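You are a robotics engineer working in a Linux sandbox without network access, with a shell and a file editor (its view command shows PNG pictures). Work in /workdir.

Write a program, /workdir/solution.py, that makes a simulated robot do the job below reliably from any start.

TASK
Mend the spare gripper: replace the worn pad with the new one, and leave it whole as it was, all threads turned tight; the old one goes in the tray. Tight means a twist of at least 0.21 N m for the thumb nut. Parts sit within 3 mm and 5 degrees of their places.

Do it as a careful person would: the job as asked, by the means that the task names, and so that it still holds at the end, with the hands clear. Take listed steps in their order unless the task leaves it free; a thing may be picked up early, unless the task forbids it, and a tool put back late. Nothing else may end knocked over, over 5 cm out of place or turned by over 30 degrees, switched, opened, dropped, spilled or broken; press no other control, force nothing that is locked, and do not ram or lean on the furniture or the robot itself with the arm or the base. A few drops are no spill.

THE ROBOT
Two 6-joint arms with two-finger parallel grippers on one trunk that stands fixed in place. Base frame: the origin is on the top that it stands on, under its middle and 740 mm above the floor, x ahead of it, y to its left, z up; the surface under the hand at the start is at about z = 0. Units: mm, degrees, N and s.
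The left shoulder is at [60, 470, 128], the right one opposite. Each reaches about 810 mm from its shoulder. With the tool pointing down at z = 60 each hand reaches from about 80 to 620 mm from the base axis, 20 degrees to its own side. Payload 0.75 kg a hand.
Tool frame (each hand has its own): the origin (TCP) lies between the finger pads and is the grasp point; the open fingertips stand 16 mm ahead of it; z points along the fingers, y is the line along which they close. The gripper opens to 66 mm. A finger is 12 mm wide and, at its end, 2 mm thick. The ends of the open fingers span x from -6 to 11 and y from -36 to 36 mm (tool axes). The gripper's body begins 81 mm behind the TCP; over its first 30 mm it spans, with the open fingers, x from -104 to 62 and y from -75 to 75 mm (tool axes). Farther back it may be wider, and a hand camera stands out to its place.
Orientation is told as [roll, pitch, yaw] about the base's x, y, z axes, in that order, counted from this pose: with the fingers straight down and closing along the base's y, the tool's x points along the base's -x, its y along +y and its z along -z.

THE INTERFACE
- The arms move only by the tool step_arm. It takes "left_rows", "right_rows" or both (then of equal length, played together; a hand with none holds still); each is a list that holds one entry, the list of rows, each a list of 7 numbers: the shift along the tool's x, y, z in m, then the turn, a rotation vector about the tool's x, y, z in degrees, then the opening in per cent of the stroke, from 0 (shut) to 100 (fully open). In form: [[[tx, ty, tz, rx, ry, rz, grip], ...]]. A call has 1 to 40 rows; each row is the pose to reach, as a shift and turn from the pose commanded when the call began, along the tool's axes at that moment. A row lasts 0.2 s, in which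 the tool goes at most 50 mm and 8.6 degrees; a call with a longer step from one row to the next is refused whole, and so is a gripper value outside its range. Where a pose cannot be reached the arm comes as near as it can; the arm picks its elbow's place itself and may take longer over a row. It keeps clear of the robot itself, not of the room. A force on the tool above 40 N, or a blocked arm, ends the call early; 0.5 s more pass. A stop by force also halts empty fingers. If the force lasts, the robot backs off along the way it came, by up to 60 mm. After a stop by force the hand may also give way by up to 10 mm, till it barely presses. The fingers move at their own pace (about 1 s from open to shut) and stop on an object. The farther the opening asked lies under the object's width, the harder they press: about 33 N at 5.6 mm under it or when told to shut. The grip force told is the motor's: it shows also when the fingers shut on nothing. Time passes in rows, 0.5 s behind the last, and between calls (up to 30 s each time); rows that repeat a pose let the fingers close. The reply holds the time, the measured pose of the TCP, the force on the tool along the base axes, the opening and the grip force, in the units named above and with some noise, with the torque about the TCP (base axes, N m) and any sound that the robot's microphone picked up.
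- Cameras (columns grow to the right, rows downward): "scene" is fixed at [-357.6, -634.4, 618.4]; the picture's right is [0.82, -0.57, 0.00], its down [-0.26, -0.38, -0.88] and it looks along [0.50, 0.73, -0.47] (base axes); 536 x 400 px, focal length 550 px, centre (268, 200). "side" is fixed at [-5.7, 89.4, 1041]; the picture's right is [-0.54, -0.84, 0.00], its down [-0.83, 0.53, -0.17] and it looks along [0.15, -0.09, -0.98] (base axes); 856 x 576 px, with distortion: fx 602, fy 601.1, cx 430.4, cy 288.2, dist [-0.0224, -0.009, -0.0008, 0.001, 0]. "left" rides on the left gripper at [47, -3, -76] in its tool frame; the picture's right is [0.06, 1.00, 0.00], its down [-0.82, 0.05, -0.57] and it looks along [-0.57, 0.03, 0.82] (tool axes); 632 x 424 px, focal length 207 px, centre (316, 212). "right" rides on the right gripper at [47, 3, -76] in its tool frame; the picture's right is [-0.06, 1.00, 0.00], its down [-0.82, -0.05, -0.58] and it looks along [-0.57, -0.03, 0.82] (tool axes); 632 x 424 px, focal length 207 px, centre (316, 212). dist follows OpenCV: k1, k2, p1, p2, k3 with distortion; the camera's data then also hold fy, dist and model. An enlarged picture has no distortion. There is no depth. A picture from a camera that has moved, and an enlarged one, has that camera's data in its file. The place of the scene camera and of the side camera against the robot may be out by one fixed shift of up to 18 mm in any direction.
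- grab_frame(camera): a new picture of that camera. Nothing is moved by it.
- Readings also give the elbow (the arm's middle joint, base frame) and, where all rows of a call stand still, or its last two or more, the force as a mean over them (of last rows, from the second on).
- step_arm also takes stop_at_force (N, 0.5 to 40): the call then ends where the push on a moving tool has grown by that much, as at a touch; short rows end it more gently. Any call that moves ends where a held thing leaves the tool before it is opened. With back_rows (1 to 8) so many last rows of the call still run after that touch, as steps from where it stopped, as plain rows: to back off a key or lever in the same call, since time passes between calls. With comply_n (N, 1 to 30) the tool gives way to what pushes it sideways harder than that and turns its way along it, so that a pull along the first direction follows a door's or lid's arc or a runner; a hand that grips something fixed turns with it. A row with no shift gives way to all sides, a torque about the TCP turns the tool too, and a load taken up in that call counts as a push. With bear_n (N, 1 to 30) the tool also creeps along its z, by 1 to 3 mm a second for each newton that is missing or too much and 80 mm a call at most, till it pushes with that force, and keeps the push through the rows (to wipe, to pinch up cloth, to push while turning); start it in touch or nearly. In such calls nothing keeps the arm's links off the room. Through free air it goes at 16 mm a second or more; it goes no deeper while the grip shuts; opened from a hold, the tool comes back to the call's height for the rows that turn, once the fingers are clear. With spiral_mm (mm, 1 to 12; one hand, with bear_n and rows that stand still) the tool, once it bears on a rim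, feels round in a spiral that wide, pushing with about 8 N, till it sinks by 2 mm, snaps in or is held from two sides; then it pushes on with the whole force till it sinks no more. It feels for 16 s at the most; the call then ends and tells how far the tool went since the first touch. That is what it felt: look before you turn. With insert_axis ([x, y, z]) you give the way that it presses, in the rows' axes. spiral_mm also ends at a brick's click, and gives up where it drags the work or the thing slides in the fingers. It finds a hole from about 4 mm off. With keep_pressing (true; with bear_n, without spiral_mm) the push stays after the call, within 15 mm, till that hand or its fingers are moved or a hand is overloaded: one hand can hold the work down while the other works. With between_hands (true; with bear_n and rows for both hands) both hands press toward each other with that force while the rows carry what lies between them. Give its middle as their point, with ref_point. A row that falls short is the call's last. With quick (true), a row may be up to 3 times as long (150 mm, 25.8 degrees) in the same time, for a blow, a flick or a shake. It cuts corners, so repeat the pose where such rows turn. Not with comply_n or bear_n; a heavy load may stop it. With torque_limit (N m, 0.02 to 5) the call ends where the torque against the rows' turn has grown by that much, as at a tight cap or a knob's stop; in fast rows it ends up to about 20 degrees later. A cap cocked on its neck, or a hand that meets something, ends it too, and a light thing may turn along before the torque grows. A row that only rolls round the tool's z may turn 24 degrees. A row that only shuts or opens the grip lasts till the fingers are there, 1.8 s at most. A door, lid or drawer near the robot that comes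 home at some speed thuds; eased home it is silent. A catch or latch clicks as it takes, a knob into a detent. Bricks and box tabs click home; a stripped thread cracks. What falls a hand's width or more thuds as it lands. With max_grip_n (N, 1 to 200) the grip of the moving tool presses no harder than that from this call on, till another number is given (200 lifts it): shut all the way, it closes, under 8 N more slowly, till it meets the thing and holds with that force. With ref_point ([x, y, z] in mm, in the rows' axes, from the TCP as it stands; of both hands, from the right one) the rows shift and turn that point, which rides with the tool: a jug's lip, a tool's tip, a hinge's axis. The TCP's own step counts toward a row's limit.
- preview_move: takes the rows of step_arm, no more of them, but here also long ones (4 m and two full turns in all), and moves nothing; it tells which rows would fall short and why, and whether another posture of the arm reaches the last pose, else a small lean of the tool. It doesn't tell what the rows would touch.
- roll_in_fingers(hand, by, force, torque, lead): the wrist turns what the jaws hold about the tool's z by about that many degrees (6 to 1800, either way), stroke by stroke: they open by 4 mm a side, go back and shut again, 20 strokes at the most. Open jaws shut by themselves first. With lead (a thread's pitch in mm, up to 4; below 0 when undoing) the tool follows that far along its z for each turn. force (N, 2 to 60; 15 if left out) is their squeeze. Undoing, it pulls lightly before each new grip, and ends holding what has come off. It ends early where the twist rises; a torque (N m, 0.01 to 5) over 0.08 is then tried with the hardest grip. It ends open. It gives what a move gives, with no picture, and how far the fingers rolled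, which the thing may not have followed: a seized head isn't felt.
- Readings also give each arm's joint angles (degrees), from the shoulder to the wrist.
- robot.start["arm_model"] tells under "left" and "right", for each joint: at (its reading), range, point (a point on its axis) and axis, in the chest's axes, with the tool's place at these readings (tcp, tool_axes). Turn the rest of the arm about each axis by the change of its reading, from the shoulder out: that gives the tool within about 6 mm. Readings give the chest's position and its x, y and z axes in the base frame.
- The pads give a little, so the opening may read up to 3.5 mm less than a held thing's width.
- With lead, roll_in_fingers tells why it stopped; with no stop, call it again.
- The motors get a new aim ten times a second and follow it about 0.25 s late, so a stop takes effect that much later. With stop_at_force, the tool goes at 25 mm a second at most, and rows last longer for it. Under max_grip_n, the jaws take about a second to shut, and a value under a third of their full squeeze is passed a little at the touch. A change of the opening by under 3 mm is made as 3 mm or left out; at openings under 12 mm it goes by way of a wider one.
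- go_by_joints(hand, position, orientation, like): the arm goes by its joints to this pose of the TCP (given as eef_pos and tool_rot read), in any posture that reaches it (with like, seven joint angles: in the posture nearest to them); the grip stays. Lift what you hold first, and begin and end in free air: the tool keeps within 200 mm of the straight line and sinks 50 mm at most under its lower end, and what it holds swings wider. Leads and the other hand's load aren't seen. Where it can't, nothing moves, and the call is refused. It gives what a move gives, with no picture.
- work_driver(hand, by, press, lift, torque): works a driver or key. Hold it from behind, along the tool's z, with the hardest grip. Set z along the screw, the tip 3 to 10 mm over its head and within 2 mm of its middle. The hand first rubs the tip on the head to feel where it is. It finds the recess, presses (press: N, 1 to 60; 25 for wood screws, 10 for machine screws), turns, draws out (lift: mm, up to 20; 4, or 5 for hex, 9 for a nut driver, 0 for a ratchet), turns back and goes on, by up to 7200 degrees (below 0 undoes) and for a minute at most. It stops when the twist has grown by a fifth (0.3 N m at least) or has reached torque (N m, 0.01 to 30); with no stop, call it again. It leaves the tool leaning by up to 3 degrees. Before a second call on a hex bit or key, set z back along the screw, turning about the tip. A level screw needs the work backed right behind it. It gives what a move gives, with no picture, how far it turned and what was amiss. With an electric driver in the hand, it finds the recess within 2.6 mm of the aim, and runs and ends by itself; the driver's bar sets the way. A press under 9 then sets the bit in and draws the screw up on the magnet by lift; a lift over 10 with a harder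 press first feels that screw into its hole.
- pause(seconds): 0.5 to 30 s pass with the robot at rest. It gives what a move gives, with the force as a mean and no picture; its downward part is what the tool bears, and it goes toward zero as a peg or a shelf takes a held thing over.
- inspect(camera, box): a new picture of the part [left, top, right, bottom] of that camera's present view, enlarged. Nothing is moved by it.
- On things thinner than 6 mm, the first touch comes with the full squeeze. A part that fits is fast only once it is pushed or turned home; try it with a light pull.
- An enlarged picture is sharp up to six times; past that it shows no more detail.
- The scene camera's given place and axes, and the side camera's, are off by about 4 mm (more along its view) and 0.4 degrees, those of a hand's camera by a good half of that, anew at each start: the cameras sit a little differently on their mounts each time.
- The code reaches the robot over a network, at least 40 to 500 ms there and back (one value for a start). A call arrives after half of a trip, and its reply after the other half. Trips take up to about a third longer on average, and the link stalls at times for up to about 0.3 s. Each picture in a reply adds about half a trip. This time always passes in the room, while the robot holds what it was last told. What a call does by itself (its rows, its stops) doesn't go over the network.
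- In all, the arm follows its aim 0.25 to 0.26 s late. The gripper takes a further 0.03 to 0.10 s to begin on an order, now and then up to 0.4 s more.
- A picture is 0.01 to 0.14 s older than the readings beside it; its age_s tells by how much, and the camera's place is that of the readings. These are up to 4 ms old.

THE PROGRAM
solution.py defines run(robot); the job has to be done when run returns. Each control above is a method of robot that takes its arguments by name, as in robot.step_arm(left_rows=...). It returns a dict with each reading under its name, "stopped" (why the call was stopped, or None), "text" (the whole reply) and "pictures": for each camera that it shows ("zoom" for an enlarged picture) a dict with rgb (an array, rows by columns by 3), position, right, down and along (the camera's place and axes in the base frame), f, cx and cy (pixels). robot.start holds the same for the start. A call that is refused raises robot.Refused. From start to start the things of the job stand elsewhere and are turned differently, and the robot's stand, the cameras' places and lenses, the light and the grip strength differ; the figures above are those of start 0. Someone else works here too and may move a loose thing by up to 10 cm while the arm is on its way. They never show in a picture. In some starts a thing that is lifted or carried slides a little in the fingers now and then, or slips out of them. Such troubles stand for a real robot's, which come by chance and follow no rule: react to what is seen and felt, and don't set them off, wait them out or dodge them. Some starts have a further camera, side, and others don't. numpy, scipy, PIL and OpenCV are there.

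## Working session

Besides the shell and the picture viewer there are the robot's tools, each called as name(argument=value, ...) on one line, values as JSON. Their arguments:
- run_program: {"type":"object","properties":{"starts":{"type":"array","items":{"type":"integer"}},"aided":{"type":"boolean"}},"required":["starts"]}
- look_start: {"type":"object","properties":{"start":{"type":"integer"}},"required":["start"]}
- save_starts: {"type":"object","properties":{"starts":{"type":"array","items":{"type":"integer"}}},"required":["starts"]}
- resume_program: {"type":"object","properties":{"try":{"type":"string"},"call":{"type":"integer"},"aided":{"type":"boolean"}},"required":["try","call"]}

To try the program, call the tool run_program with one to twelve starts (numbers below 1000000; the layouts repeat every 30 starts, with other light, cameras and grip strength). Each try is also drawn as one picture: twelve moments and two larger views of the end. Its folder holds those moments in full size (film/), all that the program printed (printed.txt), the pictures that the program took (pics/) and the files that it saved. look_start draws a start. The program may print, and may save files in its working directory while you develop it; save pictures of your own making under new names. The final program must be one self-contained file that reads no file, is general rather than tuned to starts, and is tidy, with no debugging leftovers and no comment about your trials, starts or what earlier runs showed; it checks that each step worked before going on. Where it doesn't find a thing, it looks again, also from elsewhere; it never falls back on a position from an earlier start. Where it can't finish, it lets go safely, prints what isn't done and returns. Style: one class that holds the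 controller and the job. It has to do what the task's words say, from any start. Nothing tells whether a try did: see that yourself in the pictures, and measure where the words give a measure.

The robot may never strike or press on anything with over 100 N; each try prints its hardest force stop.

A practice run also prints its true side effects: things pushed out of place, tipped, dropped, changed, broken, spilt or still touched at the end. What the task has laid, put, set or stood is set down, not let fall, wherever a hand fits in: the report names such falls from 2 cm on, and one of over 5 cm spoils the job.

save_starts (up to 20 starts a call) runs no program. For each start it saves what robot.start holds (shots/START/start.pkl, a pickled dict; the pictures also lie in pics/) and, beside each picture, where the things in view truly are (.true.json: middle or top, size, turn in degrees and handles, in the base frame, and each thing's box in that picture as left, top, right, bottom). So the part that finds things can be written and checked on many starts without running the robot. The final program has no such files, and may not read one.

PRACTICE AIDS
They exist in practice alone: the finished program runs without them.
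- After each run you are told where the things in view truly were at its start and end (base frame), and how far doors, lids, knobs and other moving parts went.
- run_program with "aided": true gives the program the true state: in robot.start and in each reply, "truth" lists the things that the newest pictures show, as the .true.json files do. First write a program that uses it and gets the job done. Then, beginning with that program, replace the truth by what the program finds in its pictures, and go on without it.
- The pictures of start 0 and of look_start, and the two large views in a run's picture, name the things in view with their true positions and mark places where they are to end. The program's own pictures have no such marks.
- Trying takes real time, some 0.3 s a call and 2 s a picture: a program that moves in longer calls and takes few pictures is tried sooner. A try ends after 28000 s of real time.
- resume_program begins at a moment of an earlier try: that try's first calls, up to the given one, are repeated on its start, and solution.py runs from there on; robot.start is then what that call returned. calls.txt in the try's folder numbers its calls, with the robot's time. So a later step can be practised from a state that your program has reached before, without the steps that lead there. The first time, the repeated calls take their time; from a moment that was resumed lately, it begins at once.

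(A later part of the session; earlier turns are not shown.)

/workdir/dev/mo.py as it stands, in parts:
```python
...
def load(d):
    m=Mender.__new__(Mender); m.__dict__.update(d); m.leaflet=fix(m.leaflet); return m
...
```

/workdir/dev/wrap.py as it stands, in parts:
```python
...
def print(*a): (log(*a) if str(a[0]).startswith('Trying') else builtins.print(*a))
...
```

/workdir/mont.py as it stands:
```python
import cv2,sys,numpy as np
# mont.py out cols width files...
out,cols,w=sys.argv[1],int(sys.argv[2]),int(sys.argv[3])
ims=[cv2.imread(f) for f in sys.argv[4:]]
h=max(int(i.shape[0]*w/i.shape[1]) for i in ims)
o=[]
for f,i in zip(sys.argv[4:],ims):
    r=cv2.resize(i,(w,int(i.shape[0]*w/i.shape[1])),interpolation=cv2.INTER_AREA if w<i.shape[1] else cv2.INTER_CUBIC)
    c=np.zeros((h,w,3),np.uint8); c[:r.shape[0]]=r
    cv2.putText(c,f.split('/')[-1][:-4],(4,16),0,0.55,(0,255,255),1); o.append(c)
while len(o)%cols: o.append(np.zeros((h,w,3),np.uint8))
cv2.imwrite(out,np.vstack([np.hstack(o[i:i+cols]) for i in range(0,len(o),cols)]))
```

```bash
cd /workdir && cat dev/ev.sh && for s in 2 23; do echo "== $s"; dev/ev.sh runs/023_start$s | cut -c1-200; done
```

```text
#!/bin/bash
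# usage: ev.sh run [n lines]
grep -E -A1 "locate" $1/log.txt | grep truth > /dev/null
awk '/^STEP/{sub(/loose.*/,"");print;next} /TROUBLE|DROP|STOP|TEXT|DONE|FAILED|next_grip|  sight /{print;next} /  locate/{print;getline;if($0~/truth/)print}' $1/log.txt | sed -e 's/array//g; s/  */ /g; s/; the commanded pose is now the measured one//' | cut -c1-190 | head -${2:-60}
== 2
STEP ['worn pad', 'keeper', 'nut'] held {} 
STEP ['worn pad', 'keeper'] held {'right': 'nut'} 
DROP nut [242.26 -34.53 142.41]
TROUBLE 87 the nut has slipped (let fall)
STEP ['worn pad', 'keeper'] held {} 
 locate nut [-14.36 -78.04 12. ] (([-16.58, -81.81, 3.03]), 'yaw -179.9 tilt 180.0') 24 [0.76, 0.74, 0.58, 0.57] cpu 20 fit 18
 truth nut [-22.0, -77.0, 9.0] 104.0 180 mine-true [ 5.42 -4.81 -2.97] yaw -13.9 tilt 180.0
STEP ['worn pad', 'keeper'] held {} 
STEP ['worn pad'] held {'right': 'keeper'} 
STEP ['worn pad'] held {} 
STEP [] held {'right': 'worn pad'} 
DROP worn pad [263.25 17.37 189.96]
TROUBLE 133 the worn pad has slipped (let fall)
STEP [] held {} 
 locate worn pad [274.71 32.72 81. ] (([273.11, 24.72, 87.77]), 'yaw 0.6 tilt 0.2') 24 [0.72, 0.72, 0.26, 0.26] cpu 27 fit 33
 truth worn pad [270.0, 16.0, 88.0] -90.0 0 mine-true [3.16 4.22 0.76] yaw 0.6 tilt 0.2
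STEP [] held {} 
 next_grip worn pad right GRIP 0s yaw 90 tilt 0 None
 sight right worn pad (([273.6 , 27.33, 62.09]), 'yaw 0.6 tilt 0.6')
 next_grip worn pad right GRIP 0s yaw 90 tilt 0 None
DROP worn pad [273.11 30.41 146.66]
TROUBLE 153 the worn pad has slipped (let fall)
STEP [] held {} 
 locate worn pad [273.48 31.59 81. ] (([272.99, 24.44, 87.85]), 'yaw 1.3 tilt 0.2') 23 [0.74, 0.73, 0.25, 0.25] cpu 25 fit 35
 truth worn pad [270.0, 16.0, 88.0] -89.0 0 mine-true [3.09 3.94 0.84] yaw 0.3 tilt 0.2
STEP [] held {} 
 next_grip worn pad right GRIP 0s yaw 90 tilt 0 None
 sight right worn pad (([273.33, 26.71, 62.16]), 'yaw 1.1 tilt 0.3')
 next_grip worn pad right GRIP 0s yaw 90 tilt 0 None
STEP [] held {'right': 'worn pad'} 
 sight right tray (([ 154.39, -190.75, -2.88]), 'yaw 91.4 tilt 0.0')
 sight right tray (([ 155.66, -177.63, 1.99]), 'yaw 91.3 tilt 0.0')
STEP [] held {} 
 next_grip new pad right GRIP 0s yaw 90 tilt 0 None
 sight right new pad (([133.5, 57.6, -1.4]), 'yaw 44.1 tilt 0.0')
 next_grip new pad right GRIP 0s yaw 90 tilt 0 None
STEP [] held {'right': 'new pad'} 
DROP new pad [130.71 60.28 132.61]
TROUBLE 204 the new pad has slipped (let fall)
STEP [] held {} 
 locate new pad [134.92 56.72 25. ] (([134.28, 56.97, 23.85]), 'yaw 43.9 tilt 0.2') 8 [0.89, 0.89, 0.55, 0.55] cpu 14 fit 56
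 truth new pad [135.0, 52.0, 26.0] -46.0 0 mine-true [ 2.4 1.73 -1.14] yaw -0.1 tilt 0.2
STEP [] held {} 
 next_grip new pad right GRIP 0s yaw 90 tilt 0 None
 sight right new pad (([133.95, 57.55, -1.55]), 'yaw 43.7 tilt 0.1')
 next_grip new pad right GRIP 0s yaw 90 tilt 0 None
STEP [] held {'right': 'new pad'} 
STEP ['new pad'] held {} 
 next_grip keeper right GRIP 0s yaw 90 tilt 0 None
 sight right keeper (([140.4 , -67.21, -1.05]), 'yaw -0.1 tilt 3.0')
 next_grip keeper right GRIP 0s yaw 90 tilt 0 None
STEP ['new pad'] held {'right': 'keeper'} 
DROP keeper [139.11 -58.49 152.32]
TROUBLE 268 the keeper has slipped (let fall)
STEP ['new pad'] held {} 
 locate keeper [135.53 -62.33 5. ] (([134.84, -59.4 , 2.66]), 'yaw 1.1 tilt 0.2') 22 [0.9, 0.9, 0.88, 0.88] cpu 17 fit 74
 truth keeper [132.0, -60.0, 5.0] -89.0 0 mine-true [ 2.84 0.6 -2.34] yaw 0.1 tilt 0.2
STEP ['new pad'] held {} 
 next_grip keeper right GRIP 0s yaw 90 tilt 0 None
 sight right keeper (([136.54, -67.6 , -0.92]), 'yaw 0.9 tilt 3.1')
== 23
STEP ['worn pad', 'keeper', 'nut'] held {} 
STEP ['worn pad', 'keeper'] held {'right': 'nut'} 
DROP nut [ 177.76 -104.26 138.26]
TROUBLE 73 the nut has slipped (let fall)
STEP ['worn pad', 'keeper'] held {} 
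 locate nut [221.61 -70.68 110. ] (([218.39, -76.26, 117.52]), 'yaw -12.4 tilt 0.0') 22 [0.74, 0.61, 0.6, 0.59] cpu 16 fit 18
 truth nut [220.0, -78.0, 115.0] 141.0 0 mine-true [-1.61 1.74 -0.48] yaw 116.6 tilt 0.0
STEP ['worn pad', 'keeper'] held {} 
STEP ['worn pad', 'keeper'] held {'right': 'nut'} 
STEP ['worn pad', 'keeper'] held {} 
STEP ['worn pad'] held {'right': 'keeper'} 
DROP keeper [ 160.26 -133.88 151.52]
TROUBLE 122 the keeper has slipped (let fall)
STEP ['worn pad'] held {} 
 locate keeper [ 134.43 -156.26 5. ] (([ 135.75, -158.18, 15.56]), 'yaw -76.3 tilt 21.7') 11 [0.92, 0.86, 0.86, 0.7] cpu 10 fit 27
 truth keeper [138.0, -162.0, 16.0] -166.0 158 mine-true [-2.25 3.82 -0.44] yaw -0.3 tilt 21.7
STEP ['worn pad'] held {} 
STEP [] held {'right': 'worn pad'} 
DROP worn pad [219.33 -30.72 190.51]
TROUBLE 151 the worn pad has slipped (let fall)
STEP [] held {} 
 locate worn pad [219.44 -0.28 81. ] (([219.85, 8.61, 64.47]), 'yaw 66.4 tilt 89.5') 24 [0.81, 0.81, 0.8, 0.6] cpu 23 fit 32
 truth worn pad [220.0, 7.0, 69.0] -55.0 90 mine-true [-0.08 2.57 -0.02] yaw 31.4 tilt 89.5
STEP [] held {} 
 next_grip worn pad right DRAG 0s yaw -91 tilt 89 (([290.37, -16.36, 62.24]), 'tilt 89')
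 sight right worn pad (([219.6 , -15.77, 63.12]), 'yaw 96.5 tilt 90.1')
 next_grip worn pad right DRAG 0s yaw -91 tilt 90 (([149.6 , -15.77, 63.12]), 'tilt 90')
 STOP 171 it did not get where it was sent [0.9, 0.6, 0.3]
STEP [] held {} 
 locate worn pad [215.11 1.51 81. ] (([221.54, 9.54, 67.44]), 'yaw -88.8 tilt 89.5') 24 [0.77, 0.65, 0.65, 0.58] cpu 24 fit 34
 truth worn pad [222.0, 8.0, 72.0] 180.0 90 mine-true [-1.11 2.52 -0.11] yaw 1.2 tilt 89.5
STEP [] held {} 
 next_grip worn pad right DRAG 0s yaw -81 tilt 90 (([291.04, -15.44, 65.25]), 'tilt 90')
 sight right worn pad (([221.19, -15.42, 65.6 ]), 'yaw -84.2 tilt 88.9')
 next_grip worn pad right DRAG 0s yaw -82 tilt 89 (([291.19, -15.42, 65.6 ]), 'tilt 89')
 STOP 191 stopped in row 6 (right hand): the force on the tool changed by as much as was asked; the commanded pose now lies on the row's line, as far along as the tool got [0.0, -0.3, 1.5]
STEP [] held {} 
 locate worn pad [331.86 5.14 25. ] (([331.1 , 10.82, 18.17]), 'yaw 3.5 tilt 115.0') 8 [0.84, 0.84, 0.59, 0.51] cpu 16 fit 36
 truth worn pad [332.0, 9.0, 14.0] -86.0 115 mine-true [-0.83 0.83 -0.33] yaw -0.5 tilt 115.0
STEP [] held {} 
 next_grip worn pad right GRIP 0s yaw 90 tilt 120 None
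 sight right worn pad (([331.92, -11.17, 30.82]), 'yaw 3.2 tilt 115.0')
 next_grip worn pad right GRIP 0s yaw 90 tilt 120 None
STEP [] held {'right': 'worn pad'} 
 sight right tray (([ 253.66, -240.68, 3.1 ]), 'yaw 67.7 tilt 0.0')
 sight right tray (([ 253.59, -240.88, 2.92]), 'yaw 67.7 tilt 0.0')
STEP [] held {} 
 next_grip new pad left GRIP 0s yaw 90 tilt 0 None
 sight left new pad (([264.74, 257.8 , 0.44]), 'yaw -113.9 tilt 0.2')
 next_grip new pad left GRIP 0s yaw 90 tilt 0 None
STEP [] held {'left': 'new pad'} 
STEP ['new pad'] held {} 
 next_grip keeper right GRIP 0s yaw 90 tilt 30 None
 sight right keeper (([ 128.61, -159.95, 13.67]), 'yaw -76.1 tilt 22.0')
 next_grip keeper right GRIP 0s yaw 90 tilt 30 None
DROP keeper [ 135.24 -159.95 72.36]
TROUBLE 294 the keeper has slipped (let fall)
STEP ['new pad'] held {} 
 locate keeper [ 141.49 -152.44 5. ] (([ 141.56, -154.69, 14.63]), 'yaw -78.1 tilt 20.9') 21 [0.69, 0.69, 0.67, 0.62] cpu 16 fit 78
 truth keeper [143.0, -159.0, 15.0] -168.0 161 mine-true [-1.44 4.31 -0.37] yaw -0.1 tilt 20.9
```

```bash
cd /workdir && dev/ev.sh runs/023_start25 | cut -c1-200
```

```text
STEP ['worn pad', 'keeper', 'nut'] held {} 
STEP ['worn pad', 'keeper'] held {'right': 'nut'} 
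DROP nut [ 197.48 -149.51 129.61]
TROUBLE 70 the nut has slipped (let fall)
STEP ['worn pad', 'keeper'] held {} 
 locate nut [ -33.54 -149.81 12. ] (([ -37.32, -146.92, 8.19]), 'yaw -176.7 tilt 180.0') 24 [0.8, 0.8, 0.79, 0.78] cpu 16 fit 19
 truth nut [-36.0, -148.0, 9.0] 122.0 180 mine-true [-1.32 1.08 2.19] yaw -28.7 tilt 180.0
STEP ['worn pad', 'keeper'] held {} 
STEP ['worn pad'] held {'right': 'keeper'} 
DROP keeper [ 102.31 -181.5 94.13]
TROUBLE 95 the keeper has slipped (let fall)
STEP ['worn pad'] held {} 
 locate keeper [ 105.08 -185.7 5. ] (([ 103.96, -185.35, 4.69]), 'yaw -118.8 tilt 0.2') 8 [0.85, 0.8, 0.8, 0.62] cpu 8 fit 23
 truth keeper [104.0, -188.0, 5.0] 151.0 0 mine-true [-0.04 2.65 -0.31] yaw 0.2 tilt 0.2
STEP ['worn pad'] held {} 
STEP [] held {'right': 'worn pad'} 
DROP worn pad [ 206.28 -185.36 188.67]
TROUBLE 118 the worn pad has slipped (let fall)
STEP [] held {} 
 locate worn pad [ 41.19 -74.07 25. ] (([ 33.65, -67.93, 22.06]), 'yaw -16.5 tilt 89.9') 24 [0.74, 0.74, 0.41, 0.39] cpu 21 fit 34
 truth worn pad [32.0, -73.0, 20.0] -106.0 90 mine-true [-0.59 1.04 2.06] yaw -0.5 tilt 89.9
STEP [] held {} 
 next_grip worn pad right DRAG 0s yaw -0 tilt 101 (([128.19, -73.11, 22.03]), 'tilt 90')
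 sight right worn pad (([ 58.42, -73.25, 21.54]), 'yaw -16.7 tilt 90.0')
 next_grip worn pad right DRAG 0s yaw -0 tilt 101 (([128.42, -73.25, 21.54]), 'tilt 90')
STEP [] held {} 
 locate worn pad [ 98.85 -66.66 25. ] (([ 97.95, -64.64, 21.06]), 'yaw -15.3 tilt 89.9') 8 [0.88, 0.88, 0.4, 0.31] cpu 9 fit 41
 truth worn pad [97.0, -70.0, 20.0] -105.0 90 mine-true [-1.21 1.29 1.05] yaw -0.3 tilt 89.9
STEP [] held {} 
 next_grip worn pad right DRAG 0s yaw 0 tilt 90 (([156.39, -78.38, 21.01]), 'tilt 90')
 sight right worn pad (([121.9 , -69.97, 21.57]), 'yaw -15.2 tilt 90.0')
 next_grip worn pad right DRAG 0s yaw -0 tilt 90 (([155.7 , -79.03, 21.57]), 'tilt 90')
STEP [] held {} 
 locate worn pad [132.12 -72.21 25. ] (([131.08, -70.1 , 21.28]), 'yaw -15.5 tilt 89.9') 8 [0.85, 0.85, 0.34, 0.3] cpu 10 fit 49
 truth worn pad [130.0, -76.0, 20.0] -105.0 90 mine-true [-1.08 1.83 1.27] yaw -0.5 tilt 89.9
STEP [] held {} 
 next_grip worn pad right DRAG 0s yaw 0 tilt 90 (([155.71, -39.83, 21.25]), 'tilt 90')
 sight right worn pad (([155.28, -74.77, 21.34]), 'yaw -15.3 tilt 90.0')
 next_grip worn pad right DRAG 0s yaw 0 tilt 90 (([155.28, -39.77, 21.34]), 'tilt 90')
STEP [] held {} 
 locate worn pad [134.42 -34.31 25. ] (([133.15, -31.89, 21.3 ]), 'yaw -15.3 tilt 90.0') 8 [0.86, 0.86, 0.36, 0.35] cpu 11 fit 57
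 truth worn pad [132.0, -38.0, 20.0] -106.0 90 mine-true [-1. 2.03 1.29] yaw 0.7 tilt 90.0
STEP [] held {} 
 next_grip worn pad right DRAG 0s yaw 0 tilt 90 (([148.73, -70.38, 21.31]), 'tilt 90')
 sight right worn pad (([157.23, -36.7 , 21.65]), 'yaw -15.4 tilt 90.0')
 next_grip worn pad right DRAG 0s yaw 0 tilt 90 (([148.17, -70.5 , 21.65]), 'tilt 90')
STEP [] held {} 
 locate worn pad [132.58 -30.63 25. ] (([131.56, -28.37, 21.24]), 'yaw -15.1 tilt 90.0') 8 [0.85, 0.85, 0.38, 0.37] cpu 11 fit 64
 truth worn pad [130.0, -34.0, 20.0] -105.0 90 mine-true [-0.58 1.55 1.23] yaw -0.1 tilt 90.0
STEP [] held {} 
 next_grip worn pad right DRAG 0s yaw 0 tilt 90 (([156.21, -67.96, 21.25]), 'tilt 90')
 sight right worn pad (([156.1 , -32.89, 21.47]), 'yaw -15.2 tilt 90.0')
 next_grip worn pad right DRAG 0s yaw 0 tilt 90 (([156.1 , -67.89, 21.47]), 'tilt 90')
STEP [] held {} 
 locate worn pad [148.38 -21.32 25. ] (([148.13, -19.02, 21.34]), 'yaw -14.6 tilt 90.1') 8 [0.87, 0.87, 0.41, 0.33] cpu 12 fit 71
 truth worn pad [147.0, -25.0, 20.0] -105.0 90 mine-true [-0.97 1.88 1.33] yaw 0.4 tilt 90.1
STEP [] held {} 
 next_grip worn pad right GRIP 0s yaw -0 tilt 75 None
 sight right worn pad (([172.1 , -23.21, 21.67]), 'yaw -14.6 tilt 90.0')
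 next_grip worn pad right GRIP 0s yaw 0 tilt 75 None
```

```bash
cd /workdir && dev/ev.sh runs/023_start25 200 | tail -n +61 | cut -c1-200; echo; echo ==2; dev/ev.sh runs/023_start2 200 | tail -n +61 | cut -c1-200;  echo ==23; dev/ev.sh runs/023_start23 200 | tail -n +61 | cut -c1-200; grep -h holes runs/023_start*/log.txt | grep -c FLIP;  grep -h holes runs/023_start*/log.txt | grep FLIP
```

```text
STEP [] held {'right': 'worn pad'} 
DROP worn pad [148.21 -42.72 83.18]
TROUBLE 260 the worn pad has slipped (let fall)
STEP [] held {} 
 locate worn pad [155.65 -30.42 25. ] (([154.67, -28.12, 21.2 ]), 'yaw -18.2 tilt 90.0') 8 [0.8, 0.8, 0.39, 0.37] cpu 10 fit 86
 truth worn pad [153.0, -34.0, 20.0] -108.0 90 mine-true [-0.68 1.92 1.19] yaw -0.2 tilt 90.0
STEP [] held {} 
 next_grip worn pad right GRIP 0s yaw 0 tilt 75 None
 sight right worn pad (([178.19, -33.73, 21.97]), 'yaw -18.2 tilt 90.0')
 next_grip worn pad right GRIP 0s yaw 0 tilt 75 None
STEP [] held {'right': 'worn pad'} 
 sight right tray (([ 190.38, -258.17, 0.66]), 'yaw 80.9 tilt 0.0')
 sight right tray (([ 190.66, -256.01, 0.44]), 'yaw 80.9 tilt 0.0')
STEP [] held {} 
 next_grip new pad left GRIP 0s yaw -90 tilt 15 None
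 sight left new pad (([204.27, 180.92, 1.55]), 'yaw -126.1 tilt 0.1')
 next_grip new pad left GRIP 0s yaw -90 tilt 15 None
STEP [] held {'left': 'new pad'} 
 STOP 334 stopped in row 5 (left hand): it sank and bears again, or is held from two sides [1.0, -0.5, 1.9]
STEP ['new pad'] held {} 
 next_grip keeper right GRIP 0s yaw 90 tilt 0 None
 sight right keeper (([ 102.16, -184.34, -0.72]), 'yaw -119.5 tilt 2.2')
 next_grip keeper right GRIP 0s yaw 90 tilt 15 None
STEP ['new pad'] held {'right': 'keeper'} 
STEP ['new pad', 'keeper'] held {} 
 next_grip nut right GRIP 1s yaw -180 tilt 150 (([ 68.18, -220. , 17.52]), 'tilt 100')
 sight right nut (([ -33.92, -146.91, 18.66]), 'yaw 180.0 tilt 180.0')
 next_grip nut right GRIP 1s yaw -180 tilt 150 (([ 68.18, -220. , 17.52]), 'tilt 100')
STEP ['new pad', 'keeper'] held {} 
 locate nut [ 77.53 -226.89 12. ] (([ 78.53, -227.75, 18.23]), 'yaw -91.5 tilt 90.0') 24 [0.77, 0.71, 0.5, 0.37] cpu 15 fit 135
 truth nut [74.0, -229.0, 15.0] 90.0 90 mine-true [1.53 1.29 3.24] yaw 88.5 tilt 90.0
STEP ['new pad', 'keeper'] held {} 
 next_grip nut right GRIP 0s yaw 90 tilt 60 (([ 75.9 , -220. , 2.91]), 'tilt 20')
 sight right nut (([ 90.66, -227.97, 15.27]), 'yaw -10.5 tilt 90.0')
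 next_grip nut right GRIP 0s yaw 90 tilt 60 (([ 77.92, -220. , 1.48]), 'tilt 10')
STEP ['new pad', 'keeper'] held {} 
 next_grip nut right GRIP 0s yaw 90 tilt 60 (([ 77.92, -220. , 1.48]), 'tilt 10')
 sight right nut (([ 66.56, -227.46, 14.56]), 'yaw -87.3 tilt 90.0')
 next_grip nut right GRIP 0s yaw -90 tilt 90 (([ 71.82, -220. , 5.8 ]), 'tilt 43')
STEP ['new pad', 'keeper'] held {} 
 next_grip nut right GRIP 0s yaw -90 tilt 90 (([ 71.82, -220. , 5.8 ]), 'tilt 43')
 sight right nut (([ 65.71, -227.83, 18.05]), 'yaw -92.1 tilt 90.0')
 next_grip nut right GRIP 0s yaw 90 tilt 60 (([ 75.9 , -220. , 2.91]), 'tilt 20')
STEP ['new pad', 'keeper'] held {} 
 next_grip nut right GRIP 0s yaw 90 tilt 60 (([ 75.9 , -220. , 2.91]), 'tilt 20')
 sight right nut (([ 69.54, -228.37, 6.01]), 'yaw 90.1 tilt 43.0')
 next_grip nut right GRIP 0s yaw -90 tilt 45 (([ 80., -220., 0.]), 'tilt 0')
STEP ['new pad', 'keeper'] held {} 
 next_grip nut right GRIP 0s yaw -90 tilt 45 (([ 80., -220., 0.]), 'tilt 0')
 sight right nut (([ 65.71, -228.23, 17.55]), 'yaw -93.3 tilt 90.0')
 next_grip nut right GRIP 0s yaw 90 tilt 60 (([ 75.9 , -220. , 2.91]), 'tilt 20')
STEP ['new pad', 'keeper'] held {} 
 next_grip nut right GRIP 0s yaw 90 tilt 60 (([ 75.9 , -220. , 2.91]), 'tilt 20')
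 sight right nut (([ 69.89, -228.51, 5.97]), 'yaw 89.9 tilt 43.0')
 next_grip nut right GRIP 0s yaw 90 tilt 30 (([ 80., -220., 0.]), 'tilt 0')
STEP ['new pad', 'keeper'] held {} 
 next_grip nut right GRIP 1s yaw 90 tilt 0 None
 sight right nut (([ 69.78, -224.6 , 1.41]), 'yaw -0.4 tilt 0.0')
 next_grip nut right GRIP 1s yaw -180 tilt 0 None
STEP ['new pad', 'keeper'] held {'right': 'nut'} 
DROP nut [ 180.01 -171.66 140.15]
TROUBLE 472 the nut has slipped (let fall)
STEP ['new pad', 'keeper'] held {} 
 locate nut [ 5.31 -65.34 12. ] (([ 5.77, -65.16, 13.93]), 'yaw 5.4 tilt 0.0') 8 [0.82, 0.81, 0.8, 0.79] cpu 7 fit 199
 truth nut [3.0, -67.0, 9.0] 91.0 0 mine-true [2.77 1.84 1.93] yaw -175.6 tilt 0.0
STEP ['new pad', 'keeper'] held {} 
 next_grip nut right GRIP 0s yaw 90 tilt 45 (([ 80., -220., 0.]), 'tilt 0')
 STOP 488 it did not get where it was sent [0.2, 0.3, 0.6]
TROUBLE 488 the right arm was stopped: it did not get where it was sent
STEP ['new pad', 'keeper'] held {} 
 next_grip nut right GRIP 0s yaw 90 tilt 45 (([ 80., -220., 0.]), 'tilt 0')
 sight right nut (([ 4. , -66.65, 1.76]), 'yaw -0.1 tilt 0.0')
 next_grip nut right GRIP 0s yaw 90 tilt 45 (([ 80., -220., 0.]), 'tilt 0')
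TROUBLE 503 the fingers did not close on the nut
STEP ['new pad', 'keeper'] held {} 
 next_grip nut right GRIP 0s yaw 90 tilt 45 (([ 80., -220., 0.]), 'tilt 0')
 sight right nut (([ 5.08, -64.58, 1.93]), 'yaw -1.5 tilt 0.0')
 next_grip nut right GRIP 0s yaw 90 tilt 45 (([ 80., -220., 0.]), 'tilt 0')
 STOP 510 stopped in row 18 (right hand): the force on the tool changed by as much as was asked; the commanded pose now lies on the row's line, as far along as the tool got [-1.4, 1.2, 1.3]
TROUBLE 510 the fingers met something on their way to the nut
STEP ['new pad', 'keeper'] held {} 
 next_grip nut right GRIP 0s yaw 90 tilt 45 (([ 80., -220., 0.]), 'tilt 0')
 sight right nut (([ 5.43, -64.41, 1.4 ]), 'yaw -2.5 tilt 0.0')
 next_grip nut right GRIP 0s yaw 90 tilt 45 (([ 80., -220., 0.]), 'tilt 0')
 STOP 517 stopped in row 12 (right hand): the force on the tool changed by as much as was asked; the commanded pose now lies on the row's line, as far along as the tool got [-0.5, 1.4, 0.8]
TROUBLE 517 the fingers met something on their way to the nut
STEP ['new pad', 'keeper'] held {} 
 next_grip nut right GRIP 0s yaw 90 tilt 45 (([ 80., -220., 0.]), 'tilt 0')
 sight right nut (([ 4.87, -64.4 , 1.23]), 'yaw 1.7 tilt 0.0')
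 next_grip nut right GRIP 1s yaw 90 tilt 45 (([ 80., -220., 0.]), 'tilt 0')
 STOP 524 stopped in row 14 (right hand): the force on the tool changed by as much as was asked; the commanded pose now lies on the row's line, as far along as the tool got [-0.6, 0.6, 0.0]
TROUBLE 524 the fingers met something on their way to the nut
STEP ['new pad', 'keeper'] held {} 
 next_grip nut right GRIP 1s yaw 90 tilt 45 (([ 80., -220., 0.]), 'tilt 0')
 sight right nut (([ 5.2 , -64.83, 1.67]), 'yaw -1.9 tilt 0.0')
 next_grip nut right GRIP 1s yaw 90 tilt 45 (([ 80., -220., 0.]), 'tilt 0')
 STOP 535 it did not get where it was sent [-0.6, 0.4, -2.9]
TROUBLE 538 the nut is stuck
 STOP 540 it did not get where it was sent [0.8, -0.9, -1.1]
 STOP 542 it did not get where it was sent [-0.3, 0.0, -1.2]
 STOP 543 it did not get where it was sent [-1.0, -0.5, -1.0]
STEP ['new pad', 'keeper'] held {} 
 locate nut [ 6.98 -64.02 12. ] (([ 6.86, -58.78, 13.68]), 'yaw 6.0 tilt 0.0') 24 [0.81, 0.81, 0.8, 0.78] cpu 17 fit 225
 truth nut [4.0, -61.0, 9.0] 92.0 0 mine-true [2.86 2.22 1.68] yaw -176.0 tilt 0.0
STEP ['new pad', 'keeper'] held {} 
 next_grip nut right GRIP 1s yaw 90 tilt 45 (([ 80., -220., 0.]), 'tilt 0')
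 STOP 556 it did not get where it was sent [-0.6, 0.5, 0.6]
TROUBLE 556 the right arm was stopped: it did not get where it was sent
STEP ['new pad', 'keeper'] held {} 
 next_grip nut right GRIP 1s yaw 90 tilt 45 (([ 80., -220., 0.]), 'tilt 0')
 sight right nut (([ 4.61, -60.56, 2.64]), 'yaw 6.4 tilt 0.2')
 next_grip nut right GRIP 1s yaw 90 tilt 45 (([ 80., -220., 0.]), 'tilt 0')
TROUBLE 561 the right hand cannot reach [ 6. -69. 23.]
STEP ['new pad', 'keeper'] held {} 
 next_grip nut right GRIP 1s yaw 90 tilt 45 (([ 80., -220., 0.]), 'tilt 0')
 sight right nut (([ 5.09, -61.07, 3.12]), 'yaw 6.8 tilt 0.3')
 next_grip nut right GRIP 1s yaw 90 tilt 45 (([ 80., -220., 0.]), 'tilt 0')
TROUBLE 567 the right hand cannot reach [ 6. -69. 24.]
STEP ['new pad', 'keeper'] held {} 
 next_grip nut right GRIP 1s yaw 90 tilt 45 (([ 80., -220., 0.]), 'tilt 0')
 STOP 570 it did not get where it was sent [0.0, -0.9, 1.2]
TROUBLE 570 the right arm was stopped: it did not get where it was sent
STEP ['new pad', 'keeper'] held {} 
 next_grip nut right GRIP 1s yaw 90 tilt 45 (([ 80., -220., 0.]), 'tilt 0')
 sight right nut (([ 6.39, -61.21, 3.16]), 'yaw 6.7 tilt 0.5')
 next_grip nut right GRIP 1s yaw 90 tilt 45 (([ 80., -220., 0.]), 'tilt 0')
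 STOP 576 stopped in row 11 (right hand): the force on the tool changed by as much as was asked; the commanded pose now lies on the row's line, as far along as the tool got [0.3, 1.7, 0.0]
TROUBLE 576 the fingers met something on their way to the nut
STEP ['new pad', 'keeper'] held {} 
 next_grip nut right GRIP 1s yaw 90 tilt 45 (([ 80., -220., 0.]), 'tilt 0')
 sight right nut (([ 6.31, -60.25, 2.34]), 'yaw 0.1 tilt 0.0')
 next_grip nut right GRIP 1s yaw 90 tilt 45 (([ 80., -220., 0.]), 'tilt 0')
 STOP 583 it did not get where it was sent [-1.2, 0.7, -1.7]
TROUBLE 583 the fingers met something on their way to the nut
FAILED the right hand cannot reach [ 7. -110. 102.]

==2
 next_grip keeper right GRIP 0s yaw 90 tilt 0 None
STEP ['new pad'] held {'right': 'keeper'} 
STEP ['new pad', 'keeper'] held {} 
 next_grip nut right GRIP 1s yaw -60 tilt 150 (([ 300. , -191.82, 17.52]), 'tilt 100')
 sight right nut (([-14.4 , -84.14, 13.98]), 'yaw -179.9 tilt 179.8')
 next_grip nut right DRAG 0s yaw -30 tilt 165 (([ 3.72, -151.76, 13.98]), 'tilt 180')
STEP ['new pad', 'keeper'] held {} 
 next_grip nut right DRAG 0s yaw -30 tilt 165 (([ 3.72, -151.76, 13.98]), 'tilt 180')
 sight right nut (([-15.63, -82.83, 15.43]), 'yaw 180.0 tilt 180.0')
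 next_grip nut right GRIP 1s yaw -60 tilt 150 (([ 300. , -191.82, 17.52]), 'tilt 100')
STEP ['new pad', 'keeper'] held {} 
 next_grip nut right GRIP 1s yaw -60 tilt 150 (([ 300. , -191.82, 17.52]), 'tilt 100')
 sight right nut (([-14.62, -83.94, 14.21]), 'yaw 180.0 tilt 179.7')
 next_grip nut right GRIP 1s yaw -90 tilt 150 (([ 300. , -191.82, 17.52]), 'tilt 100')
STEP ['new pad', 'keeper'] held {} 
 next_grip nut right GRIP 1s yaw -90 tilt 150 (([ 300. , -191.82, 17.52]), 'tilt 100')
 sight right nut (([-14.34, -83.07, 16.59]), 'yaw -180.0 tilt 180.0')
 next_grip nut right GRIP 1s yaw -90 tilt 150 (([ 300. , -191.82, 17.52]), 'tilt 100')
TROUBLE 357 the right hand cannot reach [ 300. -162. 22.]
STEP ['new pad', 'keeper'] held {'right': 'nut'} 
STEP ['new pad', 'keeper'] held {} 
 next_grip nut right GRIP 1s yaw -90 tilt 0 None
 sight right nut (([ 292.78, -146.18, 17.8 ]), 'yaw -178.0 tilt 180.0')
 next_grip nut right GRIP 1s yaw -90 tilt 150 (([ 300. , -191.82, 17.52]), 'tilt 100')
STEP ['new pad', 'keeper'] held {} 
 next_grip nut right GRIP 1s yaw -90 tilt 150 (([ 300. , -191.82, 17.52]), 'tilt 100')
 sight right nut (([ 295.55, -147.36, 18.02]), 'yaw -178.0 tilt 179.1')
 next_grip nut right GRIP 1s yaw -90 tilt 150 (([ 300. , -191.82, 17.52]), 'tilt 100')
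TROUBLE 398 the nut has slipped out of the fingers
STEP ['new pad', 'keeper'] held {} 
 locate nut [ 301.35 -151.72 12. ] (([ 300.19, -152.13, 5.02]), 'yaw 171.7 tilt 180.0') 24 [0.55, 0.52, 0.51, 0.49] cpu 16 fit 118
 truth nut [297.0, -156.0, 9.0] 117.0 180 mine-true [ 3.19 3.87 -0.98] yaw -35.3 tilt 180.0
STEP ['new pad', 'keeper'] held {} 
 next_grip nut right GRIP 1s yaw -90 tilt 150 (([ 300. , -191.82, 17.52]), 'tilt 100')
 sight right nut (([ 303.91, -155.04, 19.14]), 'yaw 180.0 tilt 180.0')
 next_grip nut right GRIP 2s yaw -90 tilt 150 (([ 300. , -191.82, 17.52]), 'tilt 100')
STEP ['new pad', 'keeper'] held {} 
 locate nut [ 291.7 -176.77 12. ] (([ 290.51, -178.95, 16.06]), 'yaw 0.4 tilt 90.0') 24 [0.68, 0.68, 0.38, 0.31] cpu 15 fit 140
 truth nut [286.0, -185.0, 15.0] -1.0 90 mine-true [4.42 3.06 1.06] yaw -88.6 tilt 90.0
STEP ['new pad', 'keeper'] held {} 
 next_grip nut right GRIP 1s yaw 90 tilt 60 (([ 300. , -184.1 , 2.91]), 'tilt 20')
 sight right nut (([ 291.62, -192.3 , 15.17]), 'yaw -163.4 tilt 90.0')
 next_grip nut right GRIP 1s yaw 90 tilt 60 (([ 300. , -184.1 , 2.91]), 'tilt 20')
STEP ['new pad', 'keeper'] held {} 
 locate nut [ 297.21 -179.8 12. ] (([ 296.59, -181.75, 11.78]), 'yaw -12.6 tilt 0.0') 24 [0.63, 0.58, 0.57, 0.56] cpu 15 fit 154
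 truth nut [292.0, -186.0, 9.0] 45.0 0 mine-true [ 4.59 4.25 -0.22] yaw -147.6 tilt 0.0
STEP ['new pad', 'keeper'] held {} 
 next_grip nut right GRIP 1s yaw 90 tilt 0 None
 sight right nut (([ 297.57, -183.26, 0.84]), 'yaw 2.4 tilt 0.0')
 next_grip nut right GRIP 1s yaw 90 tilt 0 None
STEP ['new pad', 'keeper'] held {'right': 'nut'} 
STEP ['new pad', 'keeper', 'nut'] held {} 
 STOP 567 stopped in row 8 (right hand): the torque grew by the amount asked [-0.4, -1.0, -0.3]
STEP ['new pad', 'keeper', 'nut'] held {} 
 sight right tray (([ 154.96, -178.56, 1.75]), 'yaw 91.3 tilt 0.0')
DONE
==23
STEP ['new pad'] held {} 
 next_grip keeper right GRIP 0s yaw 90 tilt 15 None
 sight right keeper (([ 133.6 , -156.56, 11.52]), 'yaw -78.0 tilt 20.3')
 next_grip keeper right GRIP 0s yaw 90 tilt 15 None
STEP ['new pad'] held {'right': 'keeper'} 
STEP ['new pad', 'keeper'] held {} 
 next_grip nut right GRIP 1s yaw 90 tilt 0 None
 sight right nut (([ 101.55, -160.01, 1.12]), 'yaw -3.4 tilt 0.0')
 next_grip nut right GRIP 1s yaw 0 tilt 0 None
TROUBLE 357 the nut has slipped out of the fingers
STEP ['new pad', 'keeper'] held {} 
 locate nut [ 97.73 -169.12 12. ] (([ 97.37, -168.99, 15.13]), 'yaw -27.2 tilt 43.0') 8 [0.79, 0.79, 0.78, 0.58] cpu 7 fit 100
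 truth nut [101.0, -171.0, 12.0] 35.0 42 mine-true [-2.69 3.83 0.93] yaw -152.2 tilt 43.0
STEP ['new pad', 'keeper'] held {} 
 next_grip nut right GRIP 0s yaw 90 tilt 0 None
 sight right nut (([ 97.88, -164.26, 6.35]), 'yaw -27.1 tilt 42.9')
 next_grip nut right GRIP 0s yaw 90 tilt 0 None
STEP ['new pad', 'keeper'] held {'right': 'nut'} 
DROP nut [ 95.97 -174.74 131.27]
TROUBLE 380 the nut has slipped (let fall)
STEP ['new pad', 'keeper'] held {} 
 locate nut [ 134.61 -213.25 12. ] (([ 134.89, -212.16, 4.83]), 'yaw 178.2 tilt 180.0') 24 [0.72, 0.72, 0.71, 0.71] cpu 16 fit 114
 truth nut [138.0, -216.0, 9.0] 38.0 180 mine-true [-3.12 3.84 -1.17] yaw 50.2 tilt 180.0
STEP ['new pad', 'keeper'] held {} 
 next_grip nut right GRIP 1s yaw -60 tilt 150 (([ 88.18, -160. , 17.52]), 'tilt 100')
 sight right nut (([ 133.5 , -211.87, 18.58]), 'yaw 180.0 tilt 180.0')
 next_grip nut right GRIP 2s yaw -60 tilt 150 (([ 88.18, -160. , 17.52]), 'tilt 100')
 STOP 401 it did not get where it was sent [0.3, -0.2, 1.3]
TROUBLE 401 the fingers met something on their way to the nut
STEP ['new pad', 'keeper'] held {} 
 next_grip nut right GRIP 2s yaw -60 tilt 150 (([ 88.18, -160. , 17.52]), 'tilt 100')
 sight right nut (([ 133.35, -212.33, -2.04]), 'yaw 2.4 tilt 0.0')
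 next_grip nut right GRIP 1s yaw 90 tilt 0 None
STEP ['new pad', 'keeper'] held {} 
 next_grip nut right GRIP 1s yaw 90 tilt 0 None
 sight right nut (([ 134.49, -212.6 , 18.73]), 'yaw -177.7 tilt 180.0')
 next_grip nut right GRIP 2s yaw 60 tilt 150 (([ 88.18, -160. , 17.52]), 'tilt 100')
STEP ['new pad', 'keeper'] held {} 
 next_grip nut right GRIP 2s yaw 60 tilt 150 (([ 88.18, -160. , 17.52]), 'tilt 100')
 sight right nut (([ 134.07, -212.31, 17.84]), 'yaw 180.0 tilt 180.0')
 next_grip nut right GRIP 2s yaw 60 tilt 150 (([ 88.18, -160. , 17.52]), 'tilt 100')
STEP ['new pad', 'keeper'] held {} 
 locate nut [ 98.34 -163.95 12. ] (([ 99.07, -164.68, 15.75]), 'yaw -88.5 tilt 90.0') 24 [0.71, 0.68, 0.46, 0.34] cpu 15 fit 144
 truth nut [99.0, -168.0, 15.0] -90.0 90 mine-true [-2.93 3.28 0.75] yaw -88.5 tilt 90.0
STEP ['new pad', 'keeper'] held {} 
 next_grip nut right GRIP 0s yaw -90 tilt 60 (([ 97.92, -160. , 1.48]), 'tilt 10')
 sight right nut (([ 88.32, -165.16, 17.73]), 'yaw 83.2 tilt 89.5')
 next_grip nut right GRIP 0s yaw -90 tilt 60 (([ 97.92, -160. , 1.48]), 'tilt 10')
STEP ['new pad', 'keeper'] held {} 
 locate nut [ 104.7 -157.45 12. ] (([ 103.94, -157.67, 12.55]), 'yaw 3.6 tilt 0.0') 24 [0.75, 0.72, 0.71, 0.71] cpu 15 fit 159
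 truth nut [106.0, -161.0, 9.0] -78.0 0 mine-true [-2.06 3.33 0.55] yaw -8.4 tilt 0.0
STEP ['new pad', 'keeper'] held {} 
 next_grip nut right GRIP 1s yaw 90 tilt 0 None
 sight right nut (([ 103.57, -158.32, 1.88]), 'yaw -4.6 tilt 0.0')
 next_grip nut right GRIP 1s yaw 90 tilt 0 None
STEP ['new pad', 'keeper'] held {'right': 'nut'} 
STEP ['new pad', 'keeper', 'nut'] held {} 
 STOP 547 stopped in row 12 (right hand): the torque grew by the amount asked [-0.6, 1.1, -2.0]
STEP ['new pad', 'keeper', 'nut'] held {} 
 sight right tray (([ 253.99, -240.51, 3.18]), 'yaw 67.7 tilt 0.0')
DONE
16
  holes nut 0.06 0.02 tilt 97 FLIP
  holes nut 0.22 0.09 tilt 0 FLIP
  holes nut 0.42 0.18 tilt 180 FLIP
  holes nut 0.36 0.03 tilt 180 FLIP
  holes nut 0.27 0.05 tilt 0 FLIP
  holes nut 0.30 0.06 tilt 0 FLIP
  holes nut 0.11 0.03 tilt 0 FLIP
  holes nut 0.34 0.03 tilt 180 FLIP
  holes keeper 0.93 0.04 tilt 0 FLIP
  holes nut 0.09 0.00 tilt 0 FLIP
  holes nut 0.29 0.11 tilt 90 FLIP
  holes nut 0.25 0.08 tilt 90 FLIP
  holes nut 0.23 0.10 tilt 90 FLIP
  holes nut 0.45 0.26 tilt 180 FLIP
  holes nut 0.23 0.08 tilt 90 FLIP
  holes nut 0.35 0.01 tilt 180 FLIP
```

```bash
cd /workdir && cat > dev/rc.py <<'E'
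import sys, pickle, numpy as np
np.set_printoptions(precision=1, suppress=True, linewidth=170)
rec = pickle.load(open(sys.argv[1] + '/rec.pkl', 'rb'))
for a in sys.argv[2:]:
    lo, hi = (a.split('-') * 2)[:2]
    for k in range(int(lo), int(hi) + 1):
        c, arg, r = rec[k - 1]
        h = 'left' if 'left_rows' in arg else 'right'
        rows = arg.get(h + '_rows')
        t = r['text'].split('chest axes')[-1].split('\n', 1)[1:]
        print(k, c, h, {x: y for x, y in arg.items() if 'rows' not in x}, None if rows is None else (len(rows[0]), np.array(rows[0][-1]) * [1000, 1000, 1000, 1, 1, 1, 1]), r.get(h + '_eef_pos'), r.get(h + '_tool_rot'), r.get(h + '_joint angles'), r.get(h + '_wrist_force'), r['stopped'], t[0].strip()[:200] if t else '')
E
python dev/rc.py runs/023_start23 398-403; python dev/rc.py runs/023_start25 487-489 533-543 | cut -c1-330; python - <<'E'
import pickle
d=pickle.load(open('/workdir/shots/0/start.pkl','rb'))
print(d['arm_model']['right']['range'], d['arm_model']['right']['at'])
E
```

```text
398 grab_frame right {'camera': 'right'} None None None None None None 
399 inspect right {'camera': 'right', 'box': [253, 114, 380, 200]} None None None None None None 
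400 step_arm right {} (2, array([-3.6,  0. ,  4.5,  0.5, -0.9, -1.9, 69.7])) [115.9, -231.4, 58.6] [1.2, 31.1, -116.4] [87.5, -26.7, 0.0, 156.8, -32.7, 25.0, -129.0] [0.1, -0.1, 0.4] None 
401 step_arm right {'stop_at_force': 15} (15, array([ 6.2, -4.1, 43.8,  0.9,  0.6,  0.4, 69.7])) [116.0, -230.8, 58.0] [1.2, 31.1, -116.2] [87.4, -26.4, 0.0, 156.8, -32.9, 24.6, -129.0] [0.3, -0.2, 1.3] None 
402 step_arm right {} (2, array([ 0. ,  0. ,  0. ,  0. ,  0. ,  0. , 87.1])) [116.3, -230.4, 57.6] [0.8, 31.1, -116.4] [86.9, -26.3, 0.0, 156.8, -32.1, 24.2, -129.9] [-0.7, -0.9, 0.4] None 
403 step_arm right {} (13, array([ 28.4,   1.9, -40.6,   0. ,   0.9,   0.4,  87.1])) [117.8, -234.2, 99.8] [1.0, 31.0, -116.6] [86.7, -34.5, 0.0, 151.9, -22.0, 36.0, -141.5] [-0.8, -0.4, -2.0] None 
487 inspect right {'camera': 'right', 'box': [157, 81, 279, 163]} None None None None None None 
488 step_arm right {} (24, array([  0.4, -40.9, 114.4,  31.5, -35.4,  80.1, 100. ])) [5.3, -108.7, 83.2] [-1.3, -44.7, 97.9] [100.2, -9.4, 0.0, 143.5, -64.7, 3.3, 66.3] [0.2, 0.3, 0.6] None 
489 step_arm right {} (13, array([-37.5,  -1.8, -34.6,   0.3,  -0.9,  -0. , 100. ])) [6.1, -112.6, 121.9] [-2.1, -44.0, 98.6] [100.5, -16.1, 0.0, 140.0, -15.7, 12.8, 16.6] [0.4, -0.7, -1.3] None 
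533 step_arm right {} (4, array([ 5.4,  1.9,  3.1, -0.5,  1.1,  0.1, 69.7])) [-2.1, -74.2, 22.3] [-0.8, -44.8, 90.9] [103.9, 8.0, 0.0, 139.3, -138.0, 14.9, 148.3] [-0.4, 0.3, 0.7] None 
534 step_arm right {} (2, array([0., 0., 0., 0., 0., 0., 0.])) [-3.1, -74.4, 22.0] [-0.4, -44.6, 90.5] [103.9, 8.0, 0.0, 139.3, -138.2, 14.7, 148.7] [-0.4, -0.6, 0.2] None 
535 step_arm right {'stop_at_force': 25} (11, array([-36.6,  -0.1, -31.8,   0.1,  -1. ,   0.4,   0. ])) [-3.9, -75.3, 28.1] [-0.1, -44.2, 90.4] [103.9, 6.7, 0.0, 139.0, -133.3, 13.1, 143.8] [-0.6, 0.4, -2.9] None 
536 step_arm right {} (2, array([0., 0., 0., 0., 0., 0., 0.])) [-3.9, -75.0, 28.5] [-0.1, -44.3, 90.3] [103.9, 6.7, 0.0, 139.0, -133.3, 13.1, 143.8] [-1.1, 0.3, -2.3] None 
537 step_arm right {'stop_at_force': 15} (3, array([11.1, -4.6,  7.5,  0.9,  0. , -0.5,  0. ])) [-1.9, -71.2, 27.0] [-1.1, -46.1, 91.0] [103.9, 7.7, 0.0, 139.3, -139.3, 15.9, 149.4] [-0.3, -5.2, 3.6] None 
538 step_arm right {} (2, array([ 0. ,  0. ,  0. ,  0. ,  0. ,  0. , 66.7])) [-0.0, -71.7, 25.6] [-1.1, -45.9, 90.3] [103.9, 7.9, 0.0, 139.3, -137.7, 16.2, 148.3] [0.9, -0.8, 0.0] None 
539 step_arm right {} (2, array([ 0.,  0.,  0.,  0.,  0.,  0., 85.])) [-0.6, -71.5, 25.8] [-1.7, -46.0, 91.4] [103.9, 7.9, 0.0, 139.3, -138.4, 16.1, 148.4] [-0.4, -0.6, 1.2] None 
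540 step_arm right {} (13, array([-52.3,   0.7, -39.2,  -0.1,  -3. ,  -0. ,  85. ])) [0.5, -69.7, 30.9] [-1.7, -46.5, 90.9] [103.9, 7.3, 0.0, 139.1, -136.2, 16.1, 146.4] [0.8, -0.9, -1.1] None 
541 step_arm right {} (2, array([  0.,   0.,   0.,   0.,   0.,   0., 100.])) [-0.6, -67.9, 33.1] [-1.7, -47.1, 91.3] [103.9, 7.2, 0.0, 139.0, -138.1, 16.4, 147.9] [-0.3, 0.6, 0.7] None 
542 step_arm right {} (13, array([-44.3,   0.5, -34.7,  -0.4,  -1.8,  -0.1, 100. ])) [-0.7, -67.1, 35.7] [-1.7, -47.4, 91.3] [103.9, 6.8, 0.0, 139.0, -137.6, 16.3, 147.4] [-0.3, 0.0, -1.2] None 
543 step_arm right {} (13, array([-42. ,  -0.6, -33.9,  -0.1,  -1.2,   0.1, 100. ])) [-0.8, -66.8, 36.0] [-1.6, -47.5, 91.3] [103.9, 6.8, 0.0, 138.9, -137.6, 16.3, 147.4] [-1.0, -0.5, -1.0] None 
[[-175.0, 175.0], [-104.0, 70.0], [0.0, 0.0], [2.0, 178.0], [-175.0, 175.0], [-105.0, 126.0], [-175.0, 175.0]] [62.32, 31.88, 0.0, 36.41, 0.12, 113.0, 61.82]
```

```bash
cd /workdir && python - <<'E'
import pickle
rec=pickle.load(open('runs/023_start25/rec.pkl','rb'))
last=None
for k,(c,a,r) in enumerate(rec,1):
    for t in r.get('truth') or []:
        if t['name']=='tray':
            v=(t.get('centre'),t.get('yaw'))
            if v!=last: print(k,c,v, r.get('right_eef_pos'), r.get('right_tool_rot'))
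            last=v
rec=pickle.load(open('runs/023_start23/rec.pkl','rb'))
for k,(c,a,r) in list(enumerate(rec,1))[-40:]:
    for t in r.get('truth') or []:
        if t['name']=='pad keeper' and t['centre'][1]<0: last=t
print(last)
E
```

```text
1 step_arm ([190.0, -258.0, 15.0], -99.0) [323.7, -140.3, 263.8] [-0.9, 0.7, 0.4]
471 step_arm ([206.0, -260.0, 15.0], -110.0) [179.5, -172.5, 139.9] [-0.1, 0.9, 133.2]
{'name': 'pad keeper', 'centre': [220.0, -72.0, 93.0], 'size': [64.0, 36.0, 10.0], 'yaw': -90.0, 'tilt': 180, 'foot_top_z': [88.0, 98.0]}
```

```bash
cd /workdir && awk '/locate nut \[ 77.53/{f=1} f{print; n++} n>52{exit}' runs/023_start25/log.txt | grep -v -E "checkpoint|STEP" | sed -e 's/array//g; s/  */ /g' | cut -c1-170
```

```text
(no output)
```

```bash
cd /workdir && sed -e 's/array//g; s/  */ /g' runs/023_start25/log.txt | awk '/locate nut \[ ?77.53/{f=1} f{print; n++} n>50{exit}'  | grep -v -E "checkpoint|STEP" | cut -c1-170
```

```text
 locate nut [ 77.53 -226.89 12. ] (([ 78.53, -227.75, 18.23]), 'yaw -91.5 tilt 90.0') 24 [0.77, 0.71, 0.5, 0.37] cpu 15 fit 135
 truth nut [74.0, -229.0, 15.0] 90.0 90 mine-true [1.53 1.29 3.24] yaw 88.5 tilt 90.0
 next_grip nut right GRIP 0s yaw 90 tilt 60 (([ 75.9 , -220. , 2.91]), 'tilt 20')
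 fit 136 share 0.83 moved [ 1.92 -0.66 -0.94 -0.02 0.05 -0.09] at [ 80.45 -228.42 17.3 ] yaw -0.1 tilt 0.1
 holes nut 0.29 0.11 tilt 90 FLIP
 fit refine 0.74
 fit 137 share 0.76 moved [ 2.32 -0.13 1.74 0. 0. -0.57] at [ 76.77 -228.41 13.74] yaw -0.6 tilt 0.0
 holes nut 0.00 0.00 tilt 0 
 fit refine 0.66
 fit 138 share 0.74 moved [ 0.71 -0.05 1.49 -0. 0.01 -5.39] at [ 78.32 -228.11 16.06] yaw -5.4 tilt 0.0
 holes nut 0.92 0.71 tilt 43 
 fit refine 0.65
 fit 139 share 0.93 moved [ 0.04 0.25 0.57 0. -0. 1.07] at [ 78.66 -228.19 15.27] yaw 1.1 tilt 0.0
 holes nut 0.25 0.08 tilt 90 FLIP
 fit refine 0.84
 fit 140 share 0.67 moved [ 1.99 -1.17 0.88 -0.01 0. 1.13] at [ 69.76 -229.32 6.38] yaw 1.1 tilt 0.0
 holes nut 0.00 0.00 tilt 180 
 fit refine 0.53
 sight right nut (([ 90.66, -227.97, 15.27]), 'yaw -10.5 tilt 90.0')
 truth nut [74.0, -229.0, 15.0] 90.0 90 mine-true [7.66 0.86 0.27] yaw 169.5 tilt 90.0
 next_grip nut right GRIP 0s yaw 90 tilt 60 (([ 77.92, -220. , 1.48]), 'tilt 10')
 next_grip nut right GRIP 0s yaw 90 tilt 60 (([ 77.92, -220. , 1.48]), 'tilt 10')
 fit 141 share 0.58 moved [-1.28 0.19 2.46 0.03 1.01 -1.56] at [ 77.38 -228.01 17.72] yaw -1.6 tilt 1.0
 holes nut 0.00 0.00 tilt 89 
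 fit refine 0.43
 fit 142 share 0.74 moved [ 0.04 0.26 -0.14 -0. 0.02 0.27] at [ 78.56 -227.41 14.56] yaw 0.3 tilt 0.0
 holes nut 0.00 0.00 tilt 90 
 fit refine 0.67
 fit 143 share 0.42 moved [-1.93 -0.42 1. -0. 0. -0.24] at [ 76.09 -228.03 15.58] yaw -0.2 tilt 0.0
 holes nut 0.00 0.00 tilt 43 
 fit refine 0.32
 fit 144 share 0.49 moved [ 2.47 -0.43 1.16 0. 0. -1.38] at [ 79.74 -228. 13.16] yaw -1.4 tilt 0.0
 holes nut 0.75 0.76 tilt 0 
 fit refine 0.34
 fit 145 share 0.43 moved [ 2.29 -1.21 0.58 0. -0. -0. ] at [ 80.86 -228.61 6.08] yaw -0.0 tilt 0.0
 holes nut 0.77 0.77 tilt 180 
 fit refine 0.30
 sight right nut (([ 66.56, -227.46, 14.56]), 'yaw -87.3 tilt 90.0')
 truth nut [74.0, -229.0, 15.0] 90.0 90 mine-true [ 1.56 1.58 -0.44] yaw 92.7 tilt 90.0
 next_grip nut right GRIP 0s yaw -90 tilt 90 (([ 71.82, -220. , 5.8 ]), 'tilt 43')
 next_grip nut right GRIP 0s yaw -90 tilt 90 (([ 71.82, -220. , 5.8 ]), 'tilt 43')
 fit 146 share 0.95 moved [-0.64 -0.59 2.75 0. 0.63 -0.26] at [ 77.91 -228. 17.31] yaw -0.3 tilt 0.6
 holes nut 0.00 0.00 tilt 91 
 fit refine 0.91
 fit 147 share 0.96 moved [-1.26 -0.11 3.34 0. 0.01 -0.35] at [ 77.71 -227.91 18.04] yaw -0.4 tilt 0.0
```

```bash
cd /workdir && python mont.py /tmp/a.jpg 3 1500 runs/023_start25/fit135.jpg >/dev/null 2>&1; cd runs/023_start25; python - <<'E'
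import cv2, numpy as np
a=cv2.imread('fit135.jpg'); b=np.hstack([cv2.imread('fit%d.jpg'%k) for k in (136,139,146)])
w=1500
cv2.imwrite('/tmp/a.jpg', np.vstack([cv2.resize(x,(w,int(x.shape[0]*w/x.shape[1]))) for x in (a,b)]))
E
```

```text
(no output)
```

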